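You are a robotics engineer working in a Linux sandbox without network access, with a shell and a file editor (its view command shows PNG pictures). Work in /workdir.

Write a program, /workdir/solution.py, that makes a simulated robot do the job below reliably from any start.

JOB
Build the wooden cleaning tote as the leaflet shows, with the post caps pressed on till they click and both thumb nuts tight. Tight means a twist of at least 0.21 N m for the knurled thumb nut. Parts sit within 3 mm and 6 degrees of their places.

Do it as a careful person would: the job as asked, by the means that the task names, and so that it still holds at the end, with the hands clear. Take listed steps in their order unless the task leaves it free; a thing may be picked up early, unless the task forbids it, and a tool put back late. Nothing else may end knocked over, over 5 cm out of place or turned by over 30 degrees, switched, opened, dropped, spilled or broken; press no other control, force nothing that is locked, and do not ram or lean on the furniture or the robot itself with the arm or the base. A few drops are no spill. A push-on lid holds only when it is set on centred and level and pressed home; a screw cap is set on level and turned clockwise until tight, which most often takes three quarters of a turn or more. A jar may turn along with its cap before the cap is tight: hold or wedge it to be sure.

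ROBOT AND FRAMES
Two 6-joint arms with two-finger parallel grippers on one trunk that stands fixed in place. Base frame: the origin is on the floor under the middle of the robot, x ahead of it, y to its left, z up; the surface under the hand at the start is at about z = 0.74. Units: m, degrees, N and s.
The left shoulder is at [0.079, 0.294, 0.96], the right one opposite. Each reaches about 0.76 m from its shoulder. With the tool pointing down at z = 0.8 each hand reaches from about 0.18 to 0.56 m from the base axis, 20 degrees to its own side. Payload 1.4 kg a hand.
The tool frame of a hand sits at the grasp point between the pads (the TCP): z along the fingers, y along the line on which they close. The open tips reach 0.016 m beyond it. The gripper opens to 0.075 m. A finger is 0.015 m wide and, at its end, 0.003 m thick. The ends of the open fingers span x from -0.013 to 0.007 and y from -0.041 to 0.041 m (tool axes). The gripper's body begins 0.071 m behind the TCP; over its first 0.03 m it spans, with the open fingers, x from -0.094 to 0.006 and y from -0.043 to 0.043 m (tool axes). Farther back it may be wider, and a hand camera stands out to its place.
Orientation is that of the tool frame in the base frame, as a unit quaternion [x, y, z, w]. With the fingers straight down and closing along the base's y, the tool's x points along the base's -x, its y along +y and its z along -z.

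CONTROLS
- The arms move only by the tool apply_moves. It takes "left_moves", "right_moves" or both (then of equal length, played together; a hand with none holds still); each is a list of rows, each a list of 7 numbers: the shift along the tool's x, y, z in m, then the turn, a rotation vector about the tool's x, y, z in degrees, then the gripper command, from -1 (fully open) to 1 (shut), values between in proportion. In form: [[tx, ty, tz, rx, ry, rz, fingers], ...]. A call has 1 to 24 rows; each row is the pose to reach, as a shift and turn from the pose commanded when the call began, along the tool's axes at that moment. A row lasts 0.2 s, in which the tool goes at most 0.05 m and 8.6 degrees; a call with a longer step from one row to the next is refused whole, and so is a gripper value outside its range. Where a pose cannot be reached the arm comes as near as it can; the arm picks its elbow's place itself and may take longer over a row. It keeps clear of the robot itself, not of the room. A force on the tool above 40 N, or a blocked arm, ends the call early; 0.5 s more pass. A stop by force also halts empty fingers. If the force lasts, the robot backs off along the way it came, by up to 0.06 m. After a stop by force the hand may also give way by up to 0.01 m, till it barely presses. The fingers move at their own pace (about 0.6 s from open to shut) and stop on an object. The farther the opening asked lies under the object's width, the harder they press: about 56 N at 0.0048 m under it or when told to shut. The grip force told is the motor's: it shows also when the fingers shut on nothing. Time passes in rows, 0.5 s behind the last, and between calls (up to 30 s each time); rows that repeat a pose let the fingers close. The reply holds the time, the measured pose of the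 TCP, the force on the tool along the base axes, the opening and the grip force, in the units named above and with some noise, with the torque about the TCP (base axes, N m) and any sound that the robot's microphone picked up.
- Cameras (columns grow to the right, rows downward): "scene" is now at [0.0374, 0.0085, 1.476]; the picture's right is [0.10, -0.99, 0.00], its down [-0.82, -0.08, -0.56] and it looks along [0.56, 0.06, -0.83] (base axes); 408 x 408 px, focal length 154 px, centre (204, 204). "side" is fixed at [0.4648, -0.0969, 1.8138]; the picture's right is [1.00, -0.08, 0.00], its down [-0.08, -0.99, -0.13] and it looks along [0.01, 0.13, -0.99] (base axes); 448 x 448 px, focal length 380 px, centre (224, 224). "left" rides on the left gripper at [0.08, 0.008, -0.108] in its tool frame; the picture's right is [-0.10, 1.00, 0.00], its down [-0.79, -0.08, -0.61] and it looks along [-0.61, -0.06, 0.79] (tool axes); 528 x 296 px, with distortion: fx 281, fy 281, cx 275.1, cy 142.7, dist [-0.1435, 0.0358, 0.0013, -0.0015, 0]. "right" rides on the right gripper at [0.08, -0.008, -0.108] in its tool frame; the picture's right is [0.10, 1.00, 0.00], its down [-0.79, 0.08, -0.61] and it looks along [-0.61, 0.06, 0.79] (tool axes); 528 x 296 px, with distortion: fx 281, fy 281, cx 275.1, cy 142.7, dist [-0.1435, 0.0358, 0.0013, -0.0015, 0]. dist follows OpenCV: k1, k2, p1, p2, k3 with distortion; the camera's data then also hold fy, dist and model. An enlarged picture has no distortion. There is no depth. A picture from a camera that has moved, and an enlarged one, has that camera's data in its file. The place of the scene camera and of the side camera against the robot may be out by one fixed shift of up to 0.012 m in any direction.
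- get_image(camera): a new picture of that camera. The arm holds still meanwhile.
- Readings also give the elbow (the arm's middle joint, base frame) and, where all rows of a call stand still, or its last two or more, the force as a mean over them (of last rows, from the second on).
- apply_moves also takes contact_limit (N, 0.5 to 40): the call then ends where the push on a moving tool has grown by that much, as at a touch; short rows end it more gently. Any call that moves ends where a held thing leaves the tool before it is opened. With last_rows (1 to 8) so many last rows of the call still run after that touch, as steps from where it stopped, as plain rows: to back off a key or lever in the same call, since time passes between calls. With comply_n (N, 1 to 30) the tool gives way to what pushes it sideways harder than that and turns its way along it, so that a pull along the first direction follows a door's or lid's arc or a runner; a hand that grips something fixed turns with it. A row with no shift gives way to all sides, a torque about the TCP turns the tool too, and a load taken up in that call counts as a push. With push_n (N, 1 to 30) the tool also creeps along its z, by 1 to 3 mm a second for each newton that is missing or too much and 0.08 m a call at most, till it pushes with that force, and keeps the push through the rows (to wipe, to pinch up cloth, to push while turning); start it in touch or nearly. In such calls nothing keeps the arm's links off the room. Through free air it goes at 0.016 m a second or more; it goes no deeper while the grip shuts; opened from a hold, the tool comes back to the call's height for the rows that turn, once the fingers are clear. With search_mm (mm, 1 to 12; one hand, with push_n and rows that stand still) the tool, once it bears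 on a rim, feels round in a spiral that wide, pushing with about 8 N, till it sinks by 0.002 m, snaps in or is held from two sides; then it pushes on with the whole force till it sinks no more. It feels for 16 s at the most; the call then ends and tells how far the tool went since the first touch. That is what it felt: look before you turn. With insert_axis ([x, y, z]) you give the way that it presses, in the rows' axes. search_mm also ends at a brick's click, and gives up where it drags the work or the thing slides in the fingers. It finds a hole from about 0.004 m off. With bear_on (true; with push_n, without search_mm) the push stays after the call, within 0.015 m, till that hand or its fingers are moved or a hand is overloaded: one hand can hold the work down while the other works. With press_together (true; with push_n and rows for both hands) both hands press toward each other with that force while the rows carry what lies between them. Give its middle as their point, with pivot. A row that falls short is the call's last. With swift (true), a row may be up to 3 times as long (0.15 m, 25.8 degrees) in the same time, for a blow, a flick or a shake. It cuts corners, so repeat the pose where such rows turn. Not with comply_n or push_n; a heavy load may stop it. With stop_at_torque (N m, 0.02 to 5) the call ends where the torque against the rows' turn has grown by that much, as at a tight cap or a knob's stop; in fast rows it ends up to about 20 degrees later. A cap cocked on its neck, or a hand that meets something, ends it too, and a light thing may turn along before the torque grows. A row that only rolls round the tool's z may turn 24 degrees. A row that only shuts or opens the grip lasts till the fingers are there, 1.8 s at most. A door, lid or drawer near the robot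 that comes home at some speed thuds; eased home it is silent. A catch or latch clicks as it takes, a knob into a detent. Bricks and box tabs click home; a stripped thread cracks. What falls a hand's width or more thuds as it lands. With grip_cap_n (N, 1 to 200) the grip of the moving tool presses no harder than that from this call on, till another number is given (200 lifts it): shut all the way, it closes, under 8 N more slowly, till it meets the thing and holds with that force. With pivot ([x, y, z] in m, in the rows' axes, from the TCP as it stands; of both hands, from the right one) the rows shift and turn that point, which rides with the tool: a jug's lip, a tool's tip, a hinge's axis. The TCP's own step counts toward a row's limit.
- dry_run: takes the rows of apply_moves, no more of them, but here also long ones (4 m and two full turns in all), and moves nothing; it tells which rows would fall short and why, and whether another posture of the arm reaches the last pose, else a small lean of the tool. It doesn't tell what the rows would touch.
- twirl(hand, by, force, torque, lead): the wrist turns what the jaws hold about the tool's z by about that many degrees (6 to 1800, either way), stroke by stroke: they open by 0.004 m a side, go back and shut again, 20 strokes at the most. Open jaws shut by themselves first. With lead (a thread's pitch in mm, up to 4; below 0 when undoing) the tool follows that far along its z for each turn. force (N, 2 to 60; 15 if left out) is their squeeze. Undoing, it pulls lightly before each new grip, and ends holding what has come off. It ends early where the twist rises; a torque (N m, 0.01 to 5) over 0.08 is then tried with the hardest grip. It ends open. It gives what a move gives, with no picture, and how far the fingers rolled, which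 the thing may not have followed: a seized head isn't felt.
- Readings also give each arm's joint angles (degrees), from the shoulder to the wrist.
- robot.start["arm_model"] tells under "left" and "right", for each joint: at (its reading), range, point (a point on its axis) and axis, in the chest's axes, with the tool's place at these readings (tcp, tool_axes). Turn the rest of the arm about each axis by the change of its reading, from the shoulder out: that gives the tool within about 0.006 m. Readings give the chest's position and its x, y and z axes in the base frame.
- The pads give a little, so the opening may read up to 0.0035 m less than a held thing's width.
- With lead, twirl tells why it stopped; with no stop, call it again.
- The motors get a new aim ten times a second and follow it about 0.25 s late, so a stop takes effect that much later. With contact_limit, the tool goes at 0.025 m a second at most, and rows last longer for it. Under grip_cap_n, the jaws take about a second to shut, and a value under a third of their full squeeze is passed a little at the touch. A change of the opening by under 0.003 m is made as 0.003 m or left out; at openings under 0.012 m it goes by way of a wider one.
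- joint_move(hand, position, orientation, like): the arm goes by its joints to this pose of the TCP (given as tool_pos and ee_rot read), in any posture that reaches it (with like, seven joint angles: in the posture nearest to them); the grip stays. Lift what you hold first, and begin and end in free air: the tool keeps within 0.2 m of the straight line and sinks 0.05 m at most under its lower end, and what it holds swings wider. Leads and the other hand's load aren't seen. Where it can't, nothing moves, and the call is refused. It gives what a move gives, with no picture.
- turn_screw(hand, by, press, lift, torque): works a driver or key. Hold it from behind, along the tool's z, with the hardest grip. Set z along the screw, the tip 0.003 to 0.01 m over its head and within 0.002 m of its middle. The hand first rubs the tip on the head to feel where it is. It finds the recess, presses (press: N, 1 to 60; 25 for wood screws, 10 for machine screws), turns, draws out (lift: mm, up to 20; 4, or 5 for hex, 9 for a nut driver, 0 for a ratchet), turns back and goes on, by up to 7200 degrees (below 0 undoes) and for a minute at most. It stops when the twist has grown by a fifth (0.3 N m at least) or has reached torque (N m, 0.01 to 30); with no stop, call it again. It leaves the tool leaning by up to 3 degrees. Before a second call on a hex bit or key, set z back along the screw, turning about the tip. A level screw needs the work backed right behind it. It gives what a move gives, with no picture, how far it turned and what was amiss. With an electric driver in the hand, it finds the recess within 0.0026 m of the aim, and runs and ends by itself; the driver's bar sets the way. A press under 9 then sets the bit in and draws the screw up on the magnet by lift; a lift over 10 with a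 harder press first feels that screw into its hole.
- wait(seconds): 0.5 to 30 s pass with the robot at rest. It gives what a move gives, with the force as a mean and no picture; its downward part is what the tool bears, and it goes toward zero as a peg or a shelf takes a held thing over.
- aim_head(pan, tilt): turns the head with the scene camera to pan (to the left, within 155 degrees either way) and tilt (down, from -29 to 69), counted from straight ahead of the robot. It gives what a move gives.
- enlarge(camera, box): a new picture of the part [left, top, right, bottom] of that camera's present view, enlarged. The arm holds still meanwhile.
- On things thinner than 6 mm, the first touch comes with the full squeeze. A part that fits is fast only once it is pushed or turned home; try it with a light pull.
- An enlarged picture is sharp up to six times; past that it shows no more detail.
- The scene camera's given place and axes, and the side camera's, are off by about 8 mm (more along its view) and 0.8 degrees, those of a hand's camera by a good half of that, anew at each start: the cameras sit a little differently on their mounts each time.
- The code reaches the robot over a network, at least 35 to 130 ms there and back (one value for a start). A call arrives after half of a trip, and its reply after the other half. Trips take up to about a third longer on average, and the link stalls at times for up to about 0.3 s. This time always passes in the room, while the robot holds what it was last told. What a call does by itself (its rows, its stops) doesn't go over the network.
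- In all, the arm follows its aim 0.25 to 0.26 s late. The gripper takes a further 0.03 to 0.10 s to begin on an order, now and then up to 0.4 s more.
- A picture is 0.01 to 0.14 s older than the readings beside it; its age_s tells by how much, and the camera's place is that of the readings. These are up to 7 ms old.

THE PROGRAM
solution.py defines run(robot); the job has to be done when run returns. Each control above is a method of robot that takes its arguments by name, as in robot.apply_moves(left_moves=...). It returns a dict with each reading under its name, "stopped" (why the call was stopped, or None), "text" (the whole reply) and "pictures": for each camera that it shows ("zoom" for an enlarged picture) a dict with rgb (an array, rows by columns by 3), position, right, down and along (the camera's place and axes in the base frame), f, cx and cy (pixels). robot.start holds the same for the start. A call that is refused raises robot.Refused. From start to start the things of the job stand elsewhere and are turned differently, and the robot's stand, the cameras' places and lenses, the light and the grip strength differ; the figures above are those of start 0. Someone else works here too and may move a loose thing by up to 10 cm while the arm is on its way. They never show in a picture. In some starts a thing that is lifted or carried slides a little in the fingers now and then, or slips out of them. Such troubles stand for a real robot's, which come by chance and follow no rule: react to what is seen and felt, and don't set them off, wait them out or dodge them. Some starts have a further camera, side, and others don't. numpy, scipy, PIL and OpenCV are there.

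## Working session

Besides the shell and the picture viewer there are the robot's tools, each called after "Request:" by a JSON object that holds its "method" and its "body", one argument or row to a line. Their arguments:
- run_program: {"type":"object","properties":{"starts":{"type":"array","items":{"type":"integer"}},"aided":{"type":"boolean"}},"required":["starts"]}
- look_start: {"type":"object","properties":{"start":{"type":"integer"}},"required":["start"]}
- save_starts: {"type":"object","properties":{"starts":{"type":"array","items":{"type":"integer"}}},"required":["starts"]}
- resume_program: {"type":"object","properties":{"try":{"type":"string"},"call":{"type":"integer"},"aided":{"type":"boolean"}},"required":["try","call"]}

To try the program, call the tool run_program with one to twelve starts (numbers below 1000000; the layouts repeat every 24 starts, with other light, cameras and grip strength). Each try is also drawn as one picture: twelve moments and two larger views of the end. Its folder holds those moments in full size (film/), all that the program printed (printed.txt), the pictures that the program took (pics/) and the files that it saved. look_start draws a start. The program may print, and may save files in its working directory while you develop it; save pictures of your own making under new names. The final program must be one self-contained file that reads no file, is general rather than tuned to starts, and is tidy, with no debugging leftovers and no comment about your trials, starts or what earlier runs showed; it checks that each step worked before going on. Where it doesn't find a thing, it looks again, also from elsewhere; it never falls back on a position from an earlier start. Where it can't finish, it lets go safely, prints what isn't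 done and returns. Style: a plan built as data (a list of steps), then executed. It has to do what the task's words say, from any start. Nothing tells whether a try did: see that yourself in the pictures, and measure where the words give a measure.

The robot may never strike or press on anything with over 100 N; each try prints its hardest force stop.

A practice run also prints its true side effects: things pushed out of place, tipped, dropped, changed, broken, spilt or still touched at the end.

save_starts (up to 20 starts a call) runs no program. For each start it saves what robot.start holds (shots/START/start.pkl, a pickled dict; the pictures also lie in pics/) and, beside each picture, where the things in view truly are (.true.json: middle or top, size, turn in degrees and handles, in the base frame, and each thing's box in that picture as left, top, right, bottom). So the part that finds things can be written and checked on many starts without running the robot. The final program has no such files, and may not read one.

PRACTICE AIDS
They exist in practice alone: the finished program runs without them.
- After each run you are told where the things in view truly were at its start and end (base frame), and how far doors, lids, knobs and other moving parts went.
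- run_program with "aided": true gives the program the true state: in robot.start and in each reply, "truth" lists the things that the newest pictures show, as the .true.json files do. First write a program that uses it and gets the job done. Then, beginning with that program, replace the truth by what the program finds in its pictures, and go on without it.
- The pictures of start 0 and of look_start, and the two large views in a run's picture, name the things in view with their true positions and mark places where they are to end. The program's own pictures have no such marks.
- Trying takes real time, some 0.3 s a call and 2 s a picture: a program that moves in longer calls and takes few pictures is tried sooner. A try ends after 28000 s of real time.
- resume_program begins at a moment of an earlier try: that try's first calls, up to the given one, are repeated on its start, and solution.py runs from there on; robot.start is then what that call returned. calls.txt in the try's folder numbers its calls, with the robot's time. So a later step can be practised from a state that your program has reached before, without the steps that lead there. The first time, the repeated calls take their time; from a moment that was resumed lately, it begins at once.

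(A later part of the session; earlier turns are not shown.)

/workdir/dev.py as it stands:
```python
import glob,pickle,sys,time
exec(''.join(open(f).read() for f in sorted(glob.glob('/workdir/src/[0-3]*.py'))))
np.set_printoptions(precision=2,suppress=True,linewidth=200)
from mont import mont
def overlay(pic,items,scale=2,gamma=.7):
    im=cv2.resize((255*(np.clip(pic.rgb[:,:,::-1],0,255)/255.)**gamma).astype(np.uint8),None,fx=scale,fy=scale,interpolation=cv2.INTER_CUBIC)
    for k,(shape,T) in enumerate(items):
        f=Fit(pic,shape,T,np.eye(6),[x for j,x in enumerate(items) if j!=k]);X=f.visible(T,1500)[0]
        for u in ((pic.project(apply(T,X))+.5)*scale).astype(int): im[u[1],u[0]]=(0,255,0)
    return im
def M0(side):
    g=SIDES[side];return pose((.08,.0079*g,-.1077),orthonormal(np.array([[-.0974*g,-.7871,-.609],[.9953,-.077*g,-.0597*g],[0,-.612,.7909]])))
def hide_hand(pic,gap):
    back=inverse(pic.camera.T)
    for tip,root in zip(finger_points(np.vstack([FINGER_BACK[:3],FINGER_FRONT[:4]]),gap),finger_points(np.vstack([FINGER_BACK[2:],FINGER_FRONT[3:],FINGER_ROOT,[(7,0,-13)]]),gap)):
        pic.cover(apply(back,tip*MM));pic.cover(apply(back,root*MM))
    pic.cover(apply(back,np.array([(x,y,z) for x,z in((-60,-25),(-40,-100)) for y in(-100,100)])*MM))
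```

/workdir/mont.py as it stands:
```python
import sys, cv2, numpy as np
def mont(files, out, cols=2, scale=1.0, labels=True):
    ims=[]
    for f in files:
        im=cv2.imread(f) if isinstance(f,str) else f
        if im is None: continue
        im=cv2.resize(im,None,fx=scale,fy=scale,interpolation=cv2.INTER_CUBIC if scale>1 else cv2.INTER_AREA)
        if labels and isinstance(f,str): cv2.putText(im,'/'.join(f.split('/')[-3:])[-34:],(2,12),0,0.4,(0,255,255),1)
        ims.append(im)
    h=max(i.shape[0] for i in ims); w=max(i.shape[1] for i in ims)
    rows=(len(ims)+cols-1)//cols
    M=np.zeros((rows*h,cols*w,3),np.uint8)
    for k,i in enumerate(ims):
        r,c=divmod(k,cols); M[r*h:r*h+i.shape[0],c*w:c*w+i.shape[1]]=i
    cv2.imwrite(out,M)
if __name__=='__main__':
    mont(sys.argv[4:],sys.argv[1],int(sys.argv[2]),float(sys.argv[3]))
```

```bash
cd /workdir; wc runs/010_start5/out.txt; cut -c1-170 runs/010_start5/out.txt | head -230
```

```text
  412  7019 32899 runs/010_start5/out.txt
[   0    0] STEP find the parts real 0 cpu 1
[   1    4]  swing l p[ 79. 510. 979.] q[ 85.  -3. 108.  76.   0.   0.] (0.0)
[   2    8]  swing r p[  80. -513.  979.] q[-84.  -3. 108.  75.   0.   0.] (0.0)
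[  11   10]   see#1 base True s0.84 e2368 su2 wood d [-0.   0.  -4.3  0.7 -0.3  0. ] err [-1.7  0.7 -0.4] tilt 0
[  11   10]   see#2 leaflet True s0.89 e506 su10 None d [-0.9  0.   1.2 -0.5  0.7 -0.2] 
[  11   10]   see#3 rack True s0.81 e2320 su7 None d [ 0.1 -0.1 -1.2  0.6  0.1  0. ] 
[  11   10]   see#4 bar True s0.88 e375 su2 brown d [ 0.  -0.1 -0.9  0.3 -0.  -0. ] err [-2.9  6.7 -1.1] tilt 0
[  11   10]   see#5 post True s0.78 e474 su2 wood d [ 0.  -0.2 -0.7  0.3  0.   0. ] err [-4.5  5.9 -1. ] tilt 0
[  11   10]   see#6 post True s0.79 e431 su1 wood d [-0.1 -0.2 -0.3  0.2 -0.2 -0.1] err [-6.5  4.7 -1.1] tilt 0
[  11   10]   see#7 post True s0.80 e405 su2 wood d [-0.2  0.1 -0.8 -0.  -0.3 -0. ] err [-7.9  5.7 -1.2] tilt 0
[  11   10]   see#8 post True s0.75 e360 su0 wood d [-0.1 -0.  -0.2  0.  -0.1 -0. ] err [-8.   4.4 -1.2] tilt 0
[  11   10]   see#9 nut True s0.79 e106 su0 yellow d [-0.  -0.  -0.   0.  -0.1  0. ] 
[  11   10]   see#10 nut True s0.76 e99 su0 yellow d [ 0. -0. -0.  0. -0. -0.] 
[  11   10]   see#11 cap True s0.80 e82 su0 brown d [ 0. -0. -0.  0.  0. -0.] err [-6.9  4.4 -3.7] tilt 0
[  11   10]   see#12 cap True s0.75 e77 su0 brown d [ 0.  -0.  -0.1  0.   0.  -0. ] err far
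[  11   10]   see#13 cap True s0.79 e73 su0 brown d [-0.   0.  -0.1  0.   0.  -0. ] err [-8.3  4.7 -3.7] tilt 0
[  11   10]   see#14 cap True s0.77 e74 su0 brown d [ 0.  -0.  -0.1  0.   0.  -0. ] err [-8.7  4.8 -3.7] tilt 0
[  11   10]   see#15 panel True s0.85 e247 su1 white d [ 0.5 -0.3 -0.2 -0.4 -0.2 -0.1] err [-6.3  6.  -1.4] tilt 0
[  11   10]   see#16 panel True s0.94 e283 su0 blue d [ 0.3 -0.1 -0.2 -0.2 -0.1 -0.2] err [-6.4  5.7 -1.3] tilt 0
[  11   10]   see#17 panel True s0.91 e268 su1 white d [ 0.5 -0.2 -0.2 -0.5 -0.2 -0.2] err [-7.   6.1 -1.3] tilt 0
[  11   10]   see#18 panel True s0.91 e256 su1 white d [ 0.5 -0.3 -0.2 -0.6 -0.2 -0.2] err [-7.5  5.7 -1.2] tilt 0
[  11   10]   see#19 panel True s0.94 e261 su2 yellow d [ 0.6 -0.3 -0.2 -0.9 -0.3 -0.3] err [-8.1  6.3 -1.1] tilt 0
[  11   10]   see#20 panel True s0.91 e244 su1 blue d [ 0.3 -0.  -0.2 -0.5 -0.2 -0.4] err [-8.2  6.2 -1.1] tilt 0
[  11   10]   see#21 panel True s0.89 e225 su2 white d [ 0.3 -0.2 -0.2 -0.8 -0.3 -0.5] err [-8.7  6.9 -1.1] tilt 0
[  11   10] STEP calibrate the arms real 32 cpu 24
[  12   38]  swing l p[416. 206. 986.] q[  0.  18.  87.  75.  19. -90.] (0.0)
[  13   39]  grip 8.6 (0.0)
[  15   40]  grip 36.6 (0.0)
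[  17   41]  grip 74.6 (0.0)
[  19   41]   see#22 base True s0.76 e922 su8 wood d [19.7 -0.8  6.7 -1.4 -2.5 -2.2] err [0.9 5.  1.2] tilt 0
[  21   50]  swing l p[392. 131. 990.] q[-42.  19.  86.  76. -17.  94.] (0.0)
[  22   50]   see#23 base True s0.74 e813 su6 wood d [-6.   3.3  1.3 -0.3  0.3 -0.1] err [5.4 1.4 0.4] tilt 0
[  23   55]  swing l p[334. 211. 961.] q[-19.  14.  94.  75.   2.  13.] (0.0)
[  24   55]   see#24 base True s0.80 e1325 su3 wood d [-1.4 -1.9 -1.1 -0.3 -0.   0.4] err [5.5 1.5 0.6] tilt 0
[  25   58]  swing l p[284. 124. 946.] q[-45.  -6. 119.  54. -23. -55.] (0.0)
[  26   58]   see#25 base True s0.77 e1255 su2 wood d [ 3.4  0.3  0.7  0.  -0.1 -0.2] err [4.5 1.6 0.3] tilt 0
[  27   62]  swing l p[330. 314. 888.] q[ 12.  -3. 129.  45.  30.  72.] (0.0)
[  28   62]   see#26 base True s0.79 e1397 su3 wood d [-1.7 -1.4 -1.6 -0.2  0.1  0.5] err [5.1 0.5 0.9] tilt 0
[  29   68]  swing l p[ 80. 514. 977.] q[ 86.  -2. 108.  77.   3.   2.] (0.0)
[  31   75]  swing r p[314.  79. 937.] q[56. 39. 62. 66.  7. 26.] (0.0)
[  32   76]  grip 8.6 (0.0)
[  34   78]  grip 36.6 (0.0)
[  36   79]  grip 74.6 (0.0)
[  38   79]   see#27 base True s0.78 e1387 su2 wood d [-1.4 -7.4  3.   0.2 -0.6  2.9] err [5.  0.1 0.7] tilt 0
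[  39   82]  swing r p[428.  19. 939.] q[ 37.  38.  63.  61. -23. -52.] (0.0)
[  40   82]   see#28 base True s0.67 e780 su3 wood d [ 1.8  2.  -1.7 -0.1 -0.3 -0.2] err [5.7 1.3 0.3] tilt 0
[  41   84]  swing r p[346.   2. 890.] q[ 45.  17. 108.  26.  -8. -16.] (0.0)
[  42   84]   see#29 base True s0.74 e1266 su1 wood d [-1.1 -1.1 -0.7 -0.2  0.   0.1] err [ 5.7  1.2 -0. ] tilt 0
[  43   86]  swing r p[279.  69. 892.] q[ 63.  21. 102.  31.  16.  27.] (0.0)
[  44   86]   see#30 base True s0.74 e1323 su1 wood d [-0.9 -0.3  1.2  0.1  0.1 -0. ] err [ 5.7  1.2 -0.1] tilt 0
[  45   89]  swing r p[256. 155. 889.] q[72. 47. 59. 64. 28. 67.] (0.0)
[  46   89]   see#31 base True s0.79 e945 su1 wood d [-0.8 -0.8  1.   0.1  0.   0.1] err [ 5.7  1.2 -0. ] tilt 0
[  46   89] STEP draw the rack within reach real 72 cpu 28
[  46   89] STEP set the base within reach real 72 cpu 28
[  46   89]  ferry bar 0.7 left [370. 490.] (0.4)
[  48   98]  swing r p[  79. -515.  979.] q[-86.  -4. 109.  75.   0.  -2.] (0.0)
[  50  106]  swing l p[255. 150. 801.] q[-44.  16. 131.  35.   3.  49.] (0.1)
[  51  106]   see#32 bar False s0.15 e-72 su4 white d [ 2.2  2.5  1.6  0.4 -0.3 -0.5] err far
[  51  106]   see#33 bar True s0.53 e108 su32 brown d [-17.5  30.   -2.4  -1.1   0.4  -1.7] err far
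[  51  106]   see#34 base True s0.79 e493 su20 wood d [ 5.2  3.   3.6  0.6 -1.  -0.4] err [ 5.8  1.2 -0.1] tilt 0
[  51  106]   see#35 post True s0.82 e184 su1 wood d [ 0.1 -0.  -0.2 -0.1  0.1 -0.1] err [ 4.3  1.8 -1.1] tilt 0
[  52  106]   see#36 bar False s0.06 e-106 su0 white d [ 0.1  0.1  0.   0.  -0.  -0. ] err far
[  52  106] TROUBLE the bar cannot be made out
[  52  106]  ferry bar 0.7 left [370. 490.] (0.4)
[  53  109]  swing l p[286. 168. 802.] q[-37.  18. 128.  36.   3.  58.] (0.1)
[  54  109]   see#37 bar False s0.10 e-97 su2 white d [ 0.8  1.9  0.9  0.3 -0.2  0.1] err far
[  54  109]   see#38 bar True s0.48 e66 su33 brown d [-38.1  11.5   1.    0.1  -0.1   0.8] err [  3.3 -19.1  -1.2] tilt 0
[  54  109]   see#39 base True s0.74 e552 su7 wood d [-1.5 -1.2 -0.4 -0.3  0.3  0.1] err [ 5.7  0.6 -0.5] tilt 0
[  54  109]   see rack None
[  55  109]   see#41 bar True s0.53 e73 su0 brown d [-0.1 -0.   0.1 -0.   0.  -0. ] err [  4.4 -20.5  -1.7] tilt 0
[  55  109] TROUBLE the bar stands otherwise than was thought
[  55  109]  ferry bar 0.6 left [370. 490.] (0.5)
[  57  118]  swing l p[301. 203. 804.] q[-12.  11. 137.  35.   3. -97.] (0.3)
[  58  118]   see#42 bar True s0.69 e181 su1 brown d [ 0.9  0.5  0.8  0.2  0.2 -0.1] err [  4.5 -20.8  -1.3] tilt 0
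[  58  118]   see#43 base True s0.81 e871 su10 wood d [-0.5 -0.2 -1.7 -0.2  0.1  0.1] err [ 6.   1.3 -1.1] tilt 0
[  58  118]   see#44 rack True s0.59 e374 su1 None d [-0.1  0.   0.3 -0.   0.1  0. ] 
[  59  118]   see#45 bar True s0.63 e150 su1 brown d [ 0.2 -0.1  0.2  0.   0.1 -0. ] err [  4.9 -20.3  -1.8] tilt 0
[  60  120]  settle True [-0.3  0.7  1.1] (0.0)
[  61  122]  settle True [0.1 0.4 1.1] (0.0)
[  62  124]  grip 24.8 (0.0)
[  64  126]   see#46 bar True s0.49 e75 su1 brown d [ 0.2  0.2  1.   0.1 -1.8  0. ] err [  4.1 -19.1  -1.2] tilt 0
[  65  132]  swing l p[368. 484. 807.] q[28. 38. 94. 51.  2. 30.] (0.5)
[  66  132]   see#47 bar True s0.53 e93 su4 brown d [-0.1  0.1  0.3 -0.   0.1  0.2] err [-16.3   3.8   0.6] tilt 2
[  69  136]  settle True [ 0.6  1.2 -0.5  0.6  1.2 -0.5] (0.0)
[  71  137]  grip 47.9 (0.0)
[  73  139]   see#48 bar True s0.82 e291 su37 brown d [19.6 -0.6  0.2  0.5 -0.7  0.1] err [-7.5  4.9 -2. ] tilt 0
[  74  145]  swing l p[374. 158. 925.] q[-30.  22.  90.  69.   2.  61.] (0.2)
[  75  145]   see#49 base True s0.75 e1050 su7 wood d [-4.3 -4.8 -1.2 -0.6  0.5  0. ] err [ 4.7  3.8 -1.6] tilt 0
[  75  145]   see rack None
[  77  147]  settle True [ 2.3 -0.5  0.1] (0.0)
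[  79  150]  settle True [ 0.   0.8 -0.2] (0.0)
[  80  151]  grip 11.9 (0.0)
[  84  154]  settle False [-1.1 -0.3 -1.7] (0.0)
[  85  157]  settle True [ 3.5 -0.2 -2.7] (0.0)
[  88  159]  settle False [-0.3  0.3  3.3] (0.0)
[  89  160]  grip 39.9 (0.0)
[  91  162]   see#51 base True s0.76 e1080 su4 wood d [-2.3 -1.6  1.  -0.4  0.1  0.6] err [ 4.7  4.7 -1.6] tilt 0
[  91  162] STEP put in the corner post 1 real 121 cpu 35
[  91  162]  carry 0.5 left (0.1)
[  92  166]  swing l p[377. -93. 862.] q[-51.  55.  51.  63.  -5. -26.] (0.3)
[  93  166]   see#52 post True s0.82 e384 su2 wood d [ 1.7 -2.2  0.6 -0.3 -0.2 -0.2] err [ 3.4  2.5 -2. ] tilt 0
[  93  166]   see#53 base True s0.87 e135 su2 None d [ 0.4  1.9  0.1  0.  -0.  -0. ] err [ 5.8  4.6 -1.6] tilt 0
[  93  166]   see nut None
[  93  166]   see nut None
[  93  166]   see#56 cap True s0.77 e76 su2 brown d [ 0.3 -0.3  0.4  0.  -0.1 -0.2] err [ 4.   3.  -4.7] tilt 0
[  94  166]   see#57 post True s0.83 e581 su1 wood d [ 0.2 -0.  -0.  -0.   0.   0. ] err [ 3.3  2.5 -2.3] tilt 0
[  95  168]  settle True [0.2 0.3 5.1] (0.0)
[  96  170]  settle True [ 1.1  0.4 -0.8] (0.0)
[  97  172]  grip 23.1 (0.0)
[  99  174]   see#58 post True s0.84 e561 su2 wood d [ 1.3 -0.3  0.9 -0.6 -0.2  0.1] err [ 5.4  3.2 -1. ] tilt 1
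[ 100  177]     .11 [  4.2   1.  120.7] lag [-0.   3.3 -8.5] F [-4.5  3.1 -0.6]
[ 100  177]  swing l p[407.  29. 933.] q[-38.  36.  67.  67.  -7. -35.] (0.1)
[ 101  177]   see#59 base True s0.78 e257 su1 None d [-1.1 -0.3  0.8  0.1  0.2  0. ] err [ 5.3  4.8 -1.7] tilt 0
[ 102  177]   see#60 post True s0.79 e419 su1 wood d [ 0.2  0.  -0.1  0.   0.1 -0. ] err [ 7.3  4.2 -4.5] tilt 1
[ 102  177]   see#61 base True s0.83 e438 su1 None d [ 0.2 -0.2  0.2 -0.   0.   0. ] err [ 5.3  4.6 -1.6] tilt 0
[ 103  179]     .4 [ -1.7  -3.1 100.1] lag [ 2.3 -1.4  2.8] F [-2.9  1.  -0.9]
[ 104  179]     .1 [ -0.2  -1.3 102.1] lag [ 2.8 -1.   3. ] F [ 2.5 -1.7  0.8]
[ 105  180]     .1 [  0.2  -1.  102.3] lag [ 3.3 -0.9  3.4] F [ 7.4 -5.5  1.4]
[ 105  180]  settle True [-1.  -0.2 -0.7 -1.  -0.2 -0.7] (0.0)
[ 106  181]     .2 [-0.2  2.  96.7] lag [-1.9 -0.4 -2.6] F [ 0.1 -0.5  1.4]
[ 107  182]     .1 [-0.7 -0.3 92.9] lag [-1.2 -0.9 -0.9] F [-3.1  2.7 -1.5]
[ 107  182]  settle True [-0.3  0.7 -1.1 -0.3  0.7 -1.1] (0.0)
[ 108  182]   see#62 post True s0.81 e437 su1 wood d [ 0.1 -0.  -0.1  0.   0.2 -0. ] err [ 5.6  3.2 -4.7] tilt 1
[ 108  182]   see#63 base True s0.78 e576 su1 wood d [ 1.1 -0.8  0.9 -0.1  0.  -0.1] err [ 5.4  4.4 -1.5] tilt 0
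[ 109  183]     .1 [-0.8  0.8 91.9] lag [-2.1 -1.2 -2.3] F [-2.6  2.8 -1.4]
[ 110  184]     .1 [-0.2  1.1 90.8] lag [-3.  -1.1 -2.6] F [-2.7  2.6 -0.3]
[ 111  185]     .1 [-1.3  1.1 86.1] lag [-3.9 -2.3  1.5] F [ 6.  -4.3  1.1]
[ 112  185]     .1 [ 0.1 -0.  87.3] lag [-3.5 -1.9  3.3] F [ 2.1 -0.7 -0.5]
[ 113  186]     .1 [-0.4  0.1 87.5] lag [-3.5 -2.1  5.1] F [-2.8  2.5 -3.1]
[ 114  187]     .1 [-0.7 -1.3 90. ] lag [-2.6 -2.7  4.4] F [-1.9  0.7 -2.6]
[ 114  187]  settle False [-1.3  0.7  0.  -1.3  0.7  0. ] (0.0)
[ 115  188]     .4 [ 1.   0.  87.3] lag [-3.5 -1.3 -0.7] F [0.3 0.5 0.1]
[ 116  191]     .12 [ 0.6  0.3 83.4] lag [-3.7 -1.7  0.5] F [-0.3  0.  -0.6]
[ 116  191]  work_down True [83.3 83.3] (0.0)
[ 117  193]     .4 [ 0.9  0.3 78.6] lag [-3.6 -1.4 -2.7] F [0.1 0.1 0.4]
[ 118  194]     .4 [ 0.3  0.2 67.3] lag [-3.5 -2.  -5.3] F [0.2 0.5 0.5]
[ 119  195]     .4 [ 0.7  0.3 54.6] lag [-3.6 -1.8 -3.7] F [0.7 0.4 1.2]
[ 120  197]     .4 [ 0.4  0.2 40.8] lag [-3.5 -1.9 -2.6] F [0.1 0.4 0.1]
[ 121  198]     .4 [ 0.2  0.3 28.2] lag [-3.8 -2.2 -3.9] F [-0.1 -0.3  0.7]
[ 122  200]     .4 [ 0.6  0.4 15.1] lag [-3.7 -1.8 -3.4] F [ 0.4 -0.1  0.9]
[ 123  201]     .4 [ 0.7 -0.2  2.5] lag [-3.3 -1.4 -3.9] F [-0.1 -0.1  1.1]
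[ 124  202]     .4 [ 0.7 -0.2  1.4] lag [-3.3 -1.4 -6.4] F [-0.1  0.5  2.9]
[ 125  205]     .12 [0.5 0.2 1.1] lag [-3.4 -1.9 -7.2] F [-1.1  1.3  1.9]
[ 125  205]  work_down True [1.1 1.1] (0.1)
[ 126  206]  grip 40.3 (0.0)
[ 128  208]   see#64 base True s0.78 e637 su2 wood d [ 0.1 -0.4  1.6 -0.  -0.2  0.1] err [ 5.4  4.4 -1.5] tilt 0
[ 128  208]   see#65 post True s0.80 e355 su1 None d [ 0.4 -0.5 -0.5 -0.2 -0.5 -0.3] err [ 5.8  4.3 -5.3] tilt 0
[ 128  208] STEP put in the corner post 2 real 167 cpu 37
[ 128  208]  carry 0.0 left (0.1)
[ 129  213]  swing l p[230.  17. 857.] q[-57.  26. 100.  54.   2. -10.] (0.2)
[ 130  213]   see#66 post True s0.80 e390 su2 wood d [ 0.  -1.3 -0.3 -0.2 -0.  -0.3] err [ 4.3  3.  -2.5] tilt 0
[ 130  213]   see#67 base True s0.76 e831 su12 wood d [ 0.6 -0.5  1.5  0.1 -0.2 -0.3] err [ 5.1  4.2 -1. ] tilt 0
[ 130  213]   see#68 nut True s0.83 e98 su8 yellow d [-0.1 -0.5  0.7 -0.1 -0.  -0.1] 
[ 131  213]   see#69 post True s0.78 e551 su4 wood d [ 0.   0.2 -0.3 -0.1  0.  -0.1] err [ 4.9  3.3 -2.6] tilt 0
[ 132  214]  settle True [0.1 1.2 2.2] (0.0)
[ 137  220]  settle True [ 0.1 -0.6  0.5] (0.0)
[ 138  221]  grip 23.4 (0.0)
[ 140  223]   see#70 post True s0.81 e540 su3 wood d [ 0.8  0.4  1.   1.  -0.1 -0.1] err [ 6.6  5.  -2.1] tilt 1
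[ 141  226]     .15 [  3.4   0.8 113.5] lag [-1.   2.8 -1.5] F [ 3.5 -2.7 -0.2]
[ 141  226]  swing l p[299.  27. 928.] q[-43.  27.  82.  72.   3. -42.] (0.1)
[ 142  226]   see#71 base True s0.82 e1341 su0 wood d [ 0.2  0.2 -0.1 -0.  -0.1  0.1] err [ 5.2  4.7 -1.1] tilt 0
[ 143  226]   see#72 post True s0.67 e337 su32 wood d [-1.4 -0.2 -0.9 -0.2  0.7  0.1] err [ 5.7  3.8 -3.2] tilt 1
[ 143  226]   see#73 base True s0.82 e1383 su0 wood d [-0.  -0.  -0.2 -0.   0.   0. ] err [ 5.2  4.7 -1.1] tilt 0
[ 144  228]     .3 [ -2.6  -2.6 103.8] lag [ 1.9 -2.2 -1. ] F [ 1.3 -2.   1. ]
[ 145  229]     .1 [  0.2  -0.3 104.2] lag [ 1.9 -1.8 -1.9] F [ 0.4 -1.3  0.8]
[ 145  229]  settle True [-0.3 -0.3  1.2 -0.3 -0.3  1.2] (0.0)
[ 146  230]     .3 [ 0.6  0.6 98.3] lag [-0.2  0.  -4.3] F [0.6 0.5 1. ]
[ 147  231]     .1 [ 0.2 -1.  93.2] lag [ 0.8  0.4 -2.4] F [ 1.1 -0.3 -1. ]
[ 147  231]  settle True [-1.  -0.2 -0.8 -1.  -0.2 -0.8] (0.0)
[ 148  231]   see#74 post True s0.76 e409 su11 wood d [ 0.3 -0.2 -0.7 -0.2  0.2 -0. ] err [ 5.1  3.1 -2.9] tilt 1
[ 148  231]   see#75 base True s0.81 e1453 su1 wood d [ 0.5  0.4  0.2  0.1  0.1 -0.2] err [ 5.1  4.6 -1.1] tilt 0
[ 149  232]     .1 [-0.5  0.3 91.1] lag [-0.1 -0.2 -2.9] F [-1.8  3.6 -1.3]
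[ 150  233]     .1 [ 1.4  1.7 90.2] lag [-1.3  1.1 -2.8] F [ 1.4 -0.7 -2.8]
[ 151  234]     .1 [-1.8  0.  86.5] lag [-1.2 -0.7  0.8] F [-3.7  3.5 -2.3]
[ 152  235]     .1 [ 0.2 -0.6 89.4] lag [-0.8  0.2  0.5] F [-3.7  5.4 -3.7]
[ 153  235]     .1 [-0.4  0.8 89.6] lag [-1.6 -0.2  0.8] F [-1.1  0.7 -1.6]
[ 154  236]     .1 [-0.2 -0.  89.4] lag [-1.  -0.5  1.3] F [ 1.1 -1.6 -0.6]
[ 154  236]  settle False [-0.1  0.2 -0.6 -0.1  0.2 -0.6] (0.0)
[ 155  237]     .4 [ 0.2  0.9 84.9] lag [-1.6 -0.5 -2.1] F [1.  0.1 0.3]
[ 156  239]     .4 [ 0.4  0.3 81. ] lag [-1.  -0.5 -2.7] F [-0.9  0.   0.2]
[ 156  239]  work_down True [81. 81.] (0.0)
[ 157  240]     .4 [ 1.   0.5 65.1] lag [-1.1  0.2 -3.8] F [ 0.1  0.8 -0.4]
[ 158  242]     .4 [ 1.1  0.4 48.9] lag [-0.9  0.3 -3.5] F [-0.1  0.4  0.7]
[ 159  243]     .4 [ 1.2  0.3 33. ] lag [-0.6  0.1 -3.7] F [ 0.4  0.2 -0.1]
[ 160  244]     .4 [ 1.6  0.  21.2] lag [-0.2  0.5 -7.8] F [-1.4  1.7  2.3]
[ 161  246]     .4 [0.5 1.  6.1] lag [-1.3 -0.4 -4.6] F [ 1.  -0.3  3.4]
[ 162  247]     .4 [1.  0.5 2.6] lag [ -0.8   0.1 -10.3] F [ 1.1 -0.2  2.2]
[ 163  248]     .4 [1.1 0.4 1. ] lag [-0.7  0.2 -9.2] F [-1.   0.1  3.2]
[ 163  248]  work_down True [1. 1.] (0.0)
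[ 164  249]  grip 40.3 (0.0)
[ 166  251]   see#76 base True s0.80 e1087 su4 wood d [ 1.  -1.   1.9 -0.  -0.1 -0.1] err [ 5.1  4.6 -1. ] tilt 0
[ 166  251]   see#77 post True s0.86 e545 su3 None d [ 0.9 -0.7 -1.8  0.2  0.1  0.6] err [ 5.9  3.9 -5.2] tilt 0
[ 166  251] STEP put in the corner post 3 real 206 cpu 39
[ 166  251]  carry inf left (0.0)
[ 166  251]  ferry post 0.5 right [350. -85.] (0.4)
[ 168  260]  swing l p[ 83. 513. 979.] q[ 84.  -3. 107.  78.   3.   2.] (0.1)
[ 169  265]  swing r p[ 489. -241.  857.] q[ 6. 48. 62. 69. -1. 18.] (0.0)
[ 170  265]   see#78 post True s0.81 e379 su11 wood d [-2.2 -0.3 -5.2 -0.5  0.4  0.8] err [ 3.8  2.3 -2.6] tilt 0
[ 170  265]   see post None
[ 171  265]   see#80 post True s0.69 e459 su4 wood d [ 0.6  0.2 -1.1  0.1 -0.   0.3] err [ 3.8  2.2 -2.7] tilt 0
[ 172  266]  settle True [-0.2  2.2  4.8] (0.0)
[ 173  269]  settle True [0.9 0.7 0.5] (0.0)
[ 174  271]  grip 23.1 (0.0)
[ 176  273]   see#81 post True s0.75 e469 su4 wood d [ 1.  -0.4 -0.9 -1.   0.3 -0.4] err [ 2.3  1.9 -4. ] tilt 1
[ 177  276]  swing r p[347. -88. 857.] q[36. 32. 91. 57. -0.  3.] (0.1)
[ 178  276]   see#82 post True s0.75 e478 su1 wood d [ 0.2  0.  -0.2  0.   0.  -0. ] err [ 4.3  2.9 -4.3] tilt 0
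[ 180  279]  settle True [-0.4 -0.7  1.5 -0.1 -0.7  1.5] (0.0)
[ 182  281]  grip 46.2 (0.0)
[ 184  283]   see#83 post True s0.79 e527 su3 wood d [-0.3 -0.3 -1.4  0.4  0.5  0.1] err [ 4.4  3.1 -2.6] tilt 0
[ 184  283]  carry 0.1 left (0.0)
[ 185  289]  swing r p[  79. -514.  973.] q[-86.  -4. 110.  74.  -1.  -3.] (0.0)
[ 187  298]  swing l p[352. -85. 855.] q[-57.  53.  56.  73.   3.  94.] (0.1)
[ 188  298]   see#84 post True s0.82 e408 su1 wood d [ 0.2  0.4 -1.5  0.2  0.  -0.1] err [ 4.6  2.9 -2.6] tilt 0
[ 188  298]   see#85 base True s0.80 e454 su4 wood d [ 0.1 -0.6  0.9  0.1 -0.  -0.2] err [ 4.6  4.  -1. ] tilt 0
[ 188  298]   see#86 nut True s0.81 e106 su4 yellow d [-0.6  0.2  0.7 -0.1  0.2 -0. ] 
[ 188  298]   see#87 nut True s0.61 e21 su6 yellow d [ 1.   0.   0.8 -0.1 -0.   0.2] 
[ 189  298]   see#88 post True s0.75 e529 su1 wood d [-0.1 -0.6  0.4 -0.1  0.1  0.1] err [ 5.5  2.7 -2.6] tilt 0
[ 190  300]  settle True [-1.8 -1.3  4.4] (0.0)
[ 191  302]  settle True [-0.2  0.1 -0.8] (0.0)
[ 192  304]  grip 23.4 (0.0)
[ 194  306]   see#89 post True s0.80 e540 su6 wood d [-2.5  0.3  0.6  1.1  0.1  0.5] err [ 6.2  4.  -2.6] tilt 0
[ 196  312]     .25 [  2.   -0.2 115.9] lag [ 0.3  1.8 -3.8] F [4.8 0.  1.9]
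[ 196  312]  swing l p[405. 250. 929.] q[-6. 28. 81. 73.  4. -4.] (0.1)
[ 197  312]   see#90 base True s0.77 e954 su3 wood d [-3.  -0.  -1.4 -0.1  0.3  0.3] err [ 4.6  3.4 -1.3] tilt 0
[ 198  312]   see#91 post True s0.87 e514 su0 wood d [ 0.2 -0.  -0.2  0.   0.1  0. ] err [ 6.3  2.  -4.2] tilt 1
[ 198  312]   see#92 base True s0.77 e852 su1 wood d [ 0.3 -0.1  0.2  0.  -0.1 -0. ] err [ 4.5  3.5 -1.3] tilt 0
[ 199  314]     .3 [ -0.7   0.1 105.5] lag [ 0.  -1.  -2.6] F [ 5.7 -0.6  0. ]
[ 199  314]  settle True [0.1 0.6 2.5 0.1 0.6 2.5] (0.0)
[ 200  315]     .3 [ 0.4  1.4 95.7] lag [-1.   0.1 -1.7] F [-0.8 -0.1  1.5]
[ 201  316]     .1 [-1.1  1.1 93.8] lag [-1.6 -0.6 -1. ] F [ 0.1 -0.5  1.6]
```

```bash
cd /workdir && cat tmp/t6.py; grep -n "STEP put in the yellow" runs/010_start5/out.txt; sed -n '/STEP put in the yellow/,$p' runs/010_start5/out.txt | cut -c1-150; ls runs/010_start5/pics | wc -l; cat runs/010_start5/pics/102_zoom.json
```

```text
exec(open('dev.py').read())
ALL=pickle.load(open('tmp/parts.pkl','rb'))
def cap(r0,r1,z1,z2,r2):
    s=Shape();s.tube(r0,(-11,z1));s.tube(r1,(z1,z2));s.ring(r0,-11,z1);s.ring(r2,z2);return s
def nut(r,h,rh):
    s=Shape();s.tube(r,(-7,h-7));s.ring(r,-7,h-7);s.ring(rh,h-7);return s
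def bar(l,w,c,h,rh):
    s=Shape();s.plate(l,w,c,(-7,h-7));[s.ring(rh,h-7,at=(x,0)) for x in(55,-55)];return s
def rack(w,l,rw,a,b,h,pitch):
    s=Shape();s.block((-w,w),(-l,l),(0,6))
    for k in range(-3,4):
        for sg in(1,-1):s.block((-rw,rw),(k*pitch+sg*a,k*pitch+sg*b),(6,h))
        s.block((-47.5,47.5),(k*pitch-2,k*pitch+2),(6,80))
    return s
for kind,fn,p,n,steps in(('nut',nut,[15,17,4.2],24,(1,.5,.25)),('cap',cap,[14,13.5,-1,7,13.3],30,(1,.5,.25)),('bar',bar,[74,13,7,14,5],10,(.5,.25)),('rack',rack,[40,124,33,3,8,26,34],6,(2,1,.5))):
    A=sorted([a for a in ALL if a[0]==kind],key=lambda a:norm(a[3][:3,3]))[:n];F=[]
    for a in A:
        pic=Picture(a[1],None);pic.covered=a[2];f=Fit(pic,fn(*p),a[3],resting_spread(a[4],3,2 if kind in('bar','rack') else .1)+spread(.3,.1),[(KINDS[k].shape,T) for k,T in a[5] if k in KINDS])
        m=f.best()
        if m and m.score>.4:F.append((f,to_twist(inverse(f.T)@m.T)))
    def score(p):
        s=fn(*p);r=[]
        for f,t in F:
            f.shape=s;m=f.refine(t,(2,1.5,1));r.append(m.score if m else 0)
        return np.mean(r)
    p=np.array(p,float);best=score(p)
    for st in steps:
        for k in range(len(p)):
            for sg in(1,-1):
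                while True:
                    q=p.copy();q[k]+=sg*st;v=score(q)
                    if v<=best:break
                    p,best=q,v
        print(kind,len(F),p,round(best,3),flush=True)
317:[ 277  420] STEP put in the yellow divider real 349 cpu 47
[ 277  420] STEP put in the yellow divider real 349 cpu 47
[ 277  420]  carry 1.4 left (0.0)
[ 278  425]  swing l p[427. 360. 858.] q[ 16.  30.  94.  58.   3. -69.] (0.1)
[ 279  425]   see#117 rack True s0.75 e2121 su6 None d [-0.1 -2.3 -1.  -0.5  0.   0.5] 
[ 279  425]   see base None
[ 279  425]   see#119 bar True s0.55 e88 su10 brown d [ 1.  -1.3 -0.1 -0.   0.3 -1. ] err [-3.5  3.5 -2.6] tilt 0
[ 280  425]   see#120 panel True s0.82 e363 su10 yellow d [-0.1  1.6  0.1  0.7  0.3  0.2] err [ 5.7  2.6 -2.8] tilt 0
[ 281  426]  settle True [ 0.4 -0.4  3.4] (0.0)
[ 282  429]  settle True [ 0.2 -0.   0.8] (0.0)
[ 283  430]  grip 3.6 (0.0)
[ 285  432]   see#121 panel True s0.76 e230 su1 yellow d [-0.4  0.1  1.5  0.1 -0.5  0.1] err [ 5.8  2.6 -2.4] tilt 1
[ 287  440]     .29 [  3.4 -26.6 102.9  -5.  -64.6 103.5] lag [ 1.1  0.5 -3.4] F [-7.1  4.1 -2. ]
[ 287  440]  swing l p[351.  94. 919.] q[-34.  30.  80.  72.   2.  -8.] (0.3)
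[ 288  440]   see#122 base True s0.76 e1318 su4 wood d [-0.6 -1.3 -0.3 -0.2 -0.  -0.4] err [ 5.   2.6 -1.2] tilt 0
[ 289  440]   see#123 panel True s0.84 e242 su1 yellow d [ 0.1 -0.  -0.2  0.  -0.2 -0. ] err [ 5.8  2.3 -1.7] tilt 1
[ 289  440]   see#124 base True s0.77 e1327 su3 wood d [-0.3  0.7  0.4  0.  -0.1  0. ] err [ 5.2  2.8 -1.1] tilt 0
[ 290  442]     .3 [  4.6 -25.2  91.7  -4.1 -64.2  91.6] lag [-0.4 -0.1 -0.7] F [-2.2  1.  -0.6]
[ 290  442]  settle True [0.4 0.5 0.7 0.1 0.1 0.6] (0.0)
[ 291  445]     .11 [  3.1  20.   78.   -5.4 -18.4  77.5] lag [ 0.7 -0.2  4.1] F [ 6.5 -4.7  1.4]
[ 292  445]     .1 [  2.4  20.6  80.3  -6.1 -17.8  79.4] lag [ 1.8 -0.9  5.1] F [-1.4  0.1 -2.4]
[ 293  446]     .1 [  4.9  18.6  82.1  -3.6 -19.8  82.1] lag [ 0.7 -0.3  4.5] F [-5.4  3.  -2.4]
[ 293  446]  settle True [ 0.6 -0.6  0.1  0.7 -0.5  0.1] (0.0)
[ 294  452]     .24 [ 1.1  0.5 84.   1.1 -0.2 84.5] lag [-0.7 -0.3 -2.2] F [-2.1 -0.4 -2.2]
[ 294  452]  settle True [ 1.1  0.5  2.   1.1 -0.2  2.5] (0.0)
[ 295  452]   see#125 panel True s0.84 e86 su1 yellow d [ 0.2  0.  -0.8  0.1  0.1  0.1] err [ 6.6  2.7 -3.2] tilt 0
[ 295  452]   see#126 base True s0.78 e1394 su0 wood d [-0.3  0.5  0.3  0.   0.   0.2] err [ 5.3  2.8 -1.1] tilt 0
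[ 296  453]     .1 [ 2.   0.1 81.9  2.  -0.5 82.6] lag [-2.1 -0.3 -5.1] F [ 0.9 -1.1  1.5]
[ 297  454]     .1 [-0.5  0.1 79.4 -0.5 -0.2 79.6] lag [-1.1 -0.4 -5.5] F [-0.1  0.   1.4]
[ 298  454]     .1 [-1.8 -0.  77.2 -1.8  0.2 76.8] lag [ 0.2 -0.1 -4.2] F [-5.8  3.  -1.9]
[ 299  455]     .1 [ 1.2 -0.  76.7  1.2  0.6 76.9] lag [-1.2 -0.7 -3.2] F [ 6.7 -4.   0.3]
[ 300  456]     .1 [ 0.4  0.  77.   0.4  0.3 77. ] lag [-1.3 -0.7 -2.4] F [-2.   0.4 -0.8]
[ 300  456]  settle True [ 0.4  0.  -1.   0.4  0.3 -1. ] (0.0)
[ 301  457]     .4 [-0.  -0.4 71.1 -0.  -0.1 71.4] lag [-0.8 -0.2 -4.7] F [-0.3  0.3  0. ]
[ 301  457]  work_down True [71.1 71.4] (0.0)
[ 302  459]     .4 [ 0.8 -0.8 63.4  0.8 -0.5 63.6] lag [-1.8  0.2 -4.9] F [-3.   2.1  0.2]
[ 303  460]     .4 [ 0.4 -1.4 50.   0.4 -1.3 50. ] lag [-1.8  0.9 -8.2] F [-2.8  1.3  1.3]
[ 304  462]     .4 [ 1.  -0.6 49.4  1.  -0.3 49.6] lag [ -2.2  -0.1 -15.2] F [ 1.9 -1.5  7.2]
[ 305  465]     .12 [ 1.1 -1.  48.2  1.1 -1.  49.1] lag [ -1.8   0.4 -11.8] F [-0.6 -0.4  4. ]
[ 306  468]     .12 [-0.1 -1.5 48.  -0.1 -1.9 49. ] lag [ -0.6   1.1 -12.4] F [ 4.7 -2.8  6.2]
[ 307  471]     .12 [ 0.  -0.6 47.8  0.  -0.7 48.2] lag [ -1.1   0.2 -12.2] F [-1.   1.   3.9]
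[ 308  474]     .12 [ 0.4 -0.9 47.9  0.4 -0.6 48.3] lag [ -1.5   0.3 -12.8] F [ 0.5 -1.6  5.6]
[ 308  474]  work_down False [47.9 48.3] (0.1)
[ 309  475]  grip 19.5 (0.0)
[ 311  477]   see#127 base True s0.80 e653 su1 wood d [ 0.  -1.1  0.1 -0.1  0.   0.1] err [ 5.2  2.8 -1.1] tilt 0
[ 311  477]   see#128 panel True s0.85 e185 su1 yellow d [ 0.1 -0.3  1.6  0.3  0.3 -0.2] err [ 5.1  2.6 -1.9] tilt 0
[ 311  477] STEP put in the white side panel 1 real 402 cpu 49
[ 311  477]  carry 0.2 left (0.1)
[ 312  481]  swing l p[393. 363. 858.] q[ 18.  24. 104.  55.   3. -67.] (0.2)
[ 313  481]   see#129 rack True s0.73 e2113 su7 None d [ 2.5  0.3 -1.3 -0.1 -0.1 -0.2] 
[ 313  481]   see base None
[ 313  481]   see#131 bar True s0.60 e67 su4 brown d [ 0.1  0.6  0.3  0.1  0.  -0.1] err [-3.   3.8 -2.7] tilt 0
[ 314  481]   see#132 panel True s0.76 e315 su6 white d [-0.3 -0.3  0.2  0.1  0.1  0.2] err [ 5.7  2.  -2.6] tilt 0
[ 315  482]  settle True [1.9 0.8 3.9] (0.0)
[ 317  486]  settle True [-1.1 -0.2  0.5] (0.0)
[ 318  487]  grip 3.6 (0.0)
[ 320  490]   see#133 panel True s0.73 e211 su0 white d [ 0.1  0.2  0.7  0.1 -0.5  0.2] err [ 5.9  2.8 -2.1] tilt 1
[ 322  497]     .32 [ 18.2  -3.4 103.4  18.2  -3.5 104.1] lag [ 2.9  2.5 -3.9] F [-4.2  2.3 -1.5]
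[ 322  497]  swing l p[405.  72. 920.] q[-38.  40.  64.  78.   2.  54.] (0.2)
[ 323  497]   see#134 base True s0.80 e743 su2 wood d [-2.   1.5  0.3  0.1  0.   0.4] err [ 5.5  3.  -1. ] tilt 0
[ 324  497]   see#135 panel True s0.73 e191 su5 white d [-0.9  0.2  1.2 -0.   0.3  0. ] err [6.4 1.1 0.1] tilt 1
[ 324  497]   see#136 base True s0.79 e733 su1 wood d [0.2 0.1 0.1 0.1 0.  0. ] err [ 5.5  2.8 -1. ] tilt 0
[ 325  499]     .4 [13.   1.2 92.8 13.   1.  92.6] lag [-1.2 -0.4 -1.7] F [0.2 2.  2.4]
[ 326  500]     .1 [12.7  2.2 92.3 12.7  2.1 92.2] lag [-3.  -1.3 -2.5] F [-0.1  0.   1.2]
[ 327  501]     .1 [12.3 -0.3 90.3 12.3 -0.4 89.9] lag [-2.6 -2.3 -1.4] F [0.3 0.  0.5]
[ 328  502]     .1 [12.3 -0.5 90.3 12.3  0.1 89.9] lag [-2.6 -3.1 -0.8] F [-0.1  0.2  0.1]
[ 329  502]     .1 [12.6 -0.  90.3 12.6 -0.  90. ] lag [-2.8 -3.7 -0.1] F [ 1.9 -0.6 -0.1]
[ 329  502]  settle False [-0.1  1.2 -0.7 -0.   1.2 -1. ] (0.0)
[ 330  504]     .3 [ 3.  -0.5 80.6  3.  -0.5 80.4] lag [0.5 3.2 1.5] F [ 2.4 -1.7  2.3]
[ 331  504]     .1 [ 0.2 -0.6 81.1  0.2 -0.5 81.1] lag [1.  2.7 2. ] F [ 1.6 -1.8  0.2]
[ 331  504]  settle True [-0.6 -0.2 -0.9 -0.5 -0.2 -0.9] (0.0)
[ 332  504]   see#137 panel True s0.75 e49 su1 white d [-0.1  0.   0.6  0.   0.   0. ] err [6.9 1.4 0.9] tilt 2
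[ 332  504]   see#138 base True s0.73 e1036 su0 wood d [ 0.1  0.6  0.5  0.  -0.1  0.1] err [ 5.6  2.9 -0.9] tilt 0
[ 333  506]     .1 [ 0.5  0.7 78.4  0.5  0.7 79.2] lag [0.3 2.6 2.1] F [ 6.4 -4.5  0.5]
[ 334  506]     .1 [ 1.  -0.2 78.6  1.  -0.5 78.9] lag [1.1 3.4 1.6] F [-3.7  2.2 -1.8]
[ 335  507]     .1 [ 1.4  1.5 80.4  1.4  1.4 81.1] lag [-0.1  4.1 -0.9] F [-2.3  1.5 -1.6]
[ 336  508]     .1 [ 0.8  1.4 79.   0.8  1.3 78.9] lag [-1.1  4.7 -1.1] F [ 7.5 -5.   1.3]
[ 337  509]     .1 [ 0.3  0.9 78.2  0.3  0.8 78.1] lag [-1.6  4.9 -1. ] F [ 1.  -1.1  0.1]
[ 338  510]     .1 [-0.5  0.4 75.8 -0.5  0.5 75.8] lag [-1.8  4.2  1.2] F [-4.8  2.  -1.2]
[ 338  510]  settle False [ 0.4  0.5 -2.2  0.4  0.5 -2.2] (0.0)
[ 339  511]     .4 [ 0.7  1.4 70.6  0.7  1.3 71. ] lag [-2.6  5.3 -1.7] F [ 0.5 -1.9  0.9]
[ 339  511]  work_down True [70.6 71. ] (0.0)
[ 340  512]     .4 [ 0.9  1.6 54.5  0.9  1.5 55.3] lag [-2.8  5.4 -2.7] F [-3.9  1.6  1.2]
[ 341  514]     .4 [ 0.8  1.3 39.3  0.8  1.1 40. ] lag [-2.7  5.5 -3.4] F [ 0.4 -0.6 -0.1]
[ 342  515]     .4 [ 0.6  1.9 24.7  0.6  1.7 25.2] lag [-3.7  5.6 -4. ] F [-1.3 -1.2  2.1]
[ 343  516]     .4 [ 1.1  1.3 10.9  1.1  1.1 11.3] lag [-3.3  6.4 -4.8] F [ 0.4 -1.7  1.9]
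[ 344  518]     .4 [1.2 1.6 5.1 1.2 1.4 5.6] lag [ -3.8   6.5 -10.1] F [ 2.3 -2.5  4.3]
[ 345  519]     .4 [1.1 1.6 5.1 1.1 1.4 5.6] lag [ -3.8   6.5 -10.1] F [ 1.4 -2.2  3.7]
[ 346  522]     .12 [1.2 1.5 4.8 1.2 1.3 5.6] lag [-3.5  6.3 -9.5] F [-0.8  0.5  3.7]
[ 347  525]     .12 [0.8 1.5 4.6 0.8 1.4 5.4] lag [-3.6  6.  -9.5] F [-1.6 -0.3  2.7]
[ 348  528]     .12 [1.  1.4 4.1 1.  1.3 5.4] lag [-3.1  5.8 -9.3] F [-1.9  2.3  4.2]
[ 349  531]     .12 [0.8 1.4 4.2 0.8 1.5 5.4] lag [-3.4  5.7 -9.7] F [-2.9  1.   3.1]
[ 349  531]  work_down False [4.2 5.4] (0.1)
[ 350  532]  grip 19.5 (0.0)
[ 352  534]   see#139 base True s0.68 e565 su1 brown d [-0.1 -0.9  1.1 -0.   0.1  0.1] err [ 5.6  1.9 -0.9] tilt 0
[ 352  534]   see#140 panel True s0.79 e162 su13 white d [-0.   2.  10.   0.1 -0.2 -1.9] err [7.2 1.8 6.1] tilt 0
[ 352  534] END real 462 cpu 52
182cat: runs/010_start5/pics/102_zoom.json: No such file or directory
```

```bash
cd /workdir && python3 mont.py tmp/m.png 2 1 runs/010_start5/o0033.jpg runs/010_start5/o0075.jpg runs/010_start5/o0074.jpg runs/010_start5/o0125.jpg runs/010_start5/o0137.jpg runs/010_start5/o0140.jpg; ls runs/010_start5/pics | tail -5
```

```text
362_zoom.png
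371_zoom.json
371_zoom.png
392_left.json
392_left.png
```

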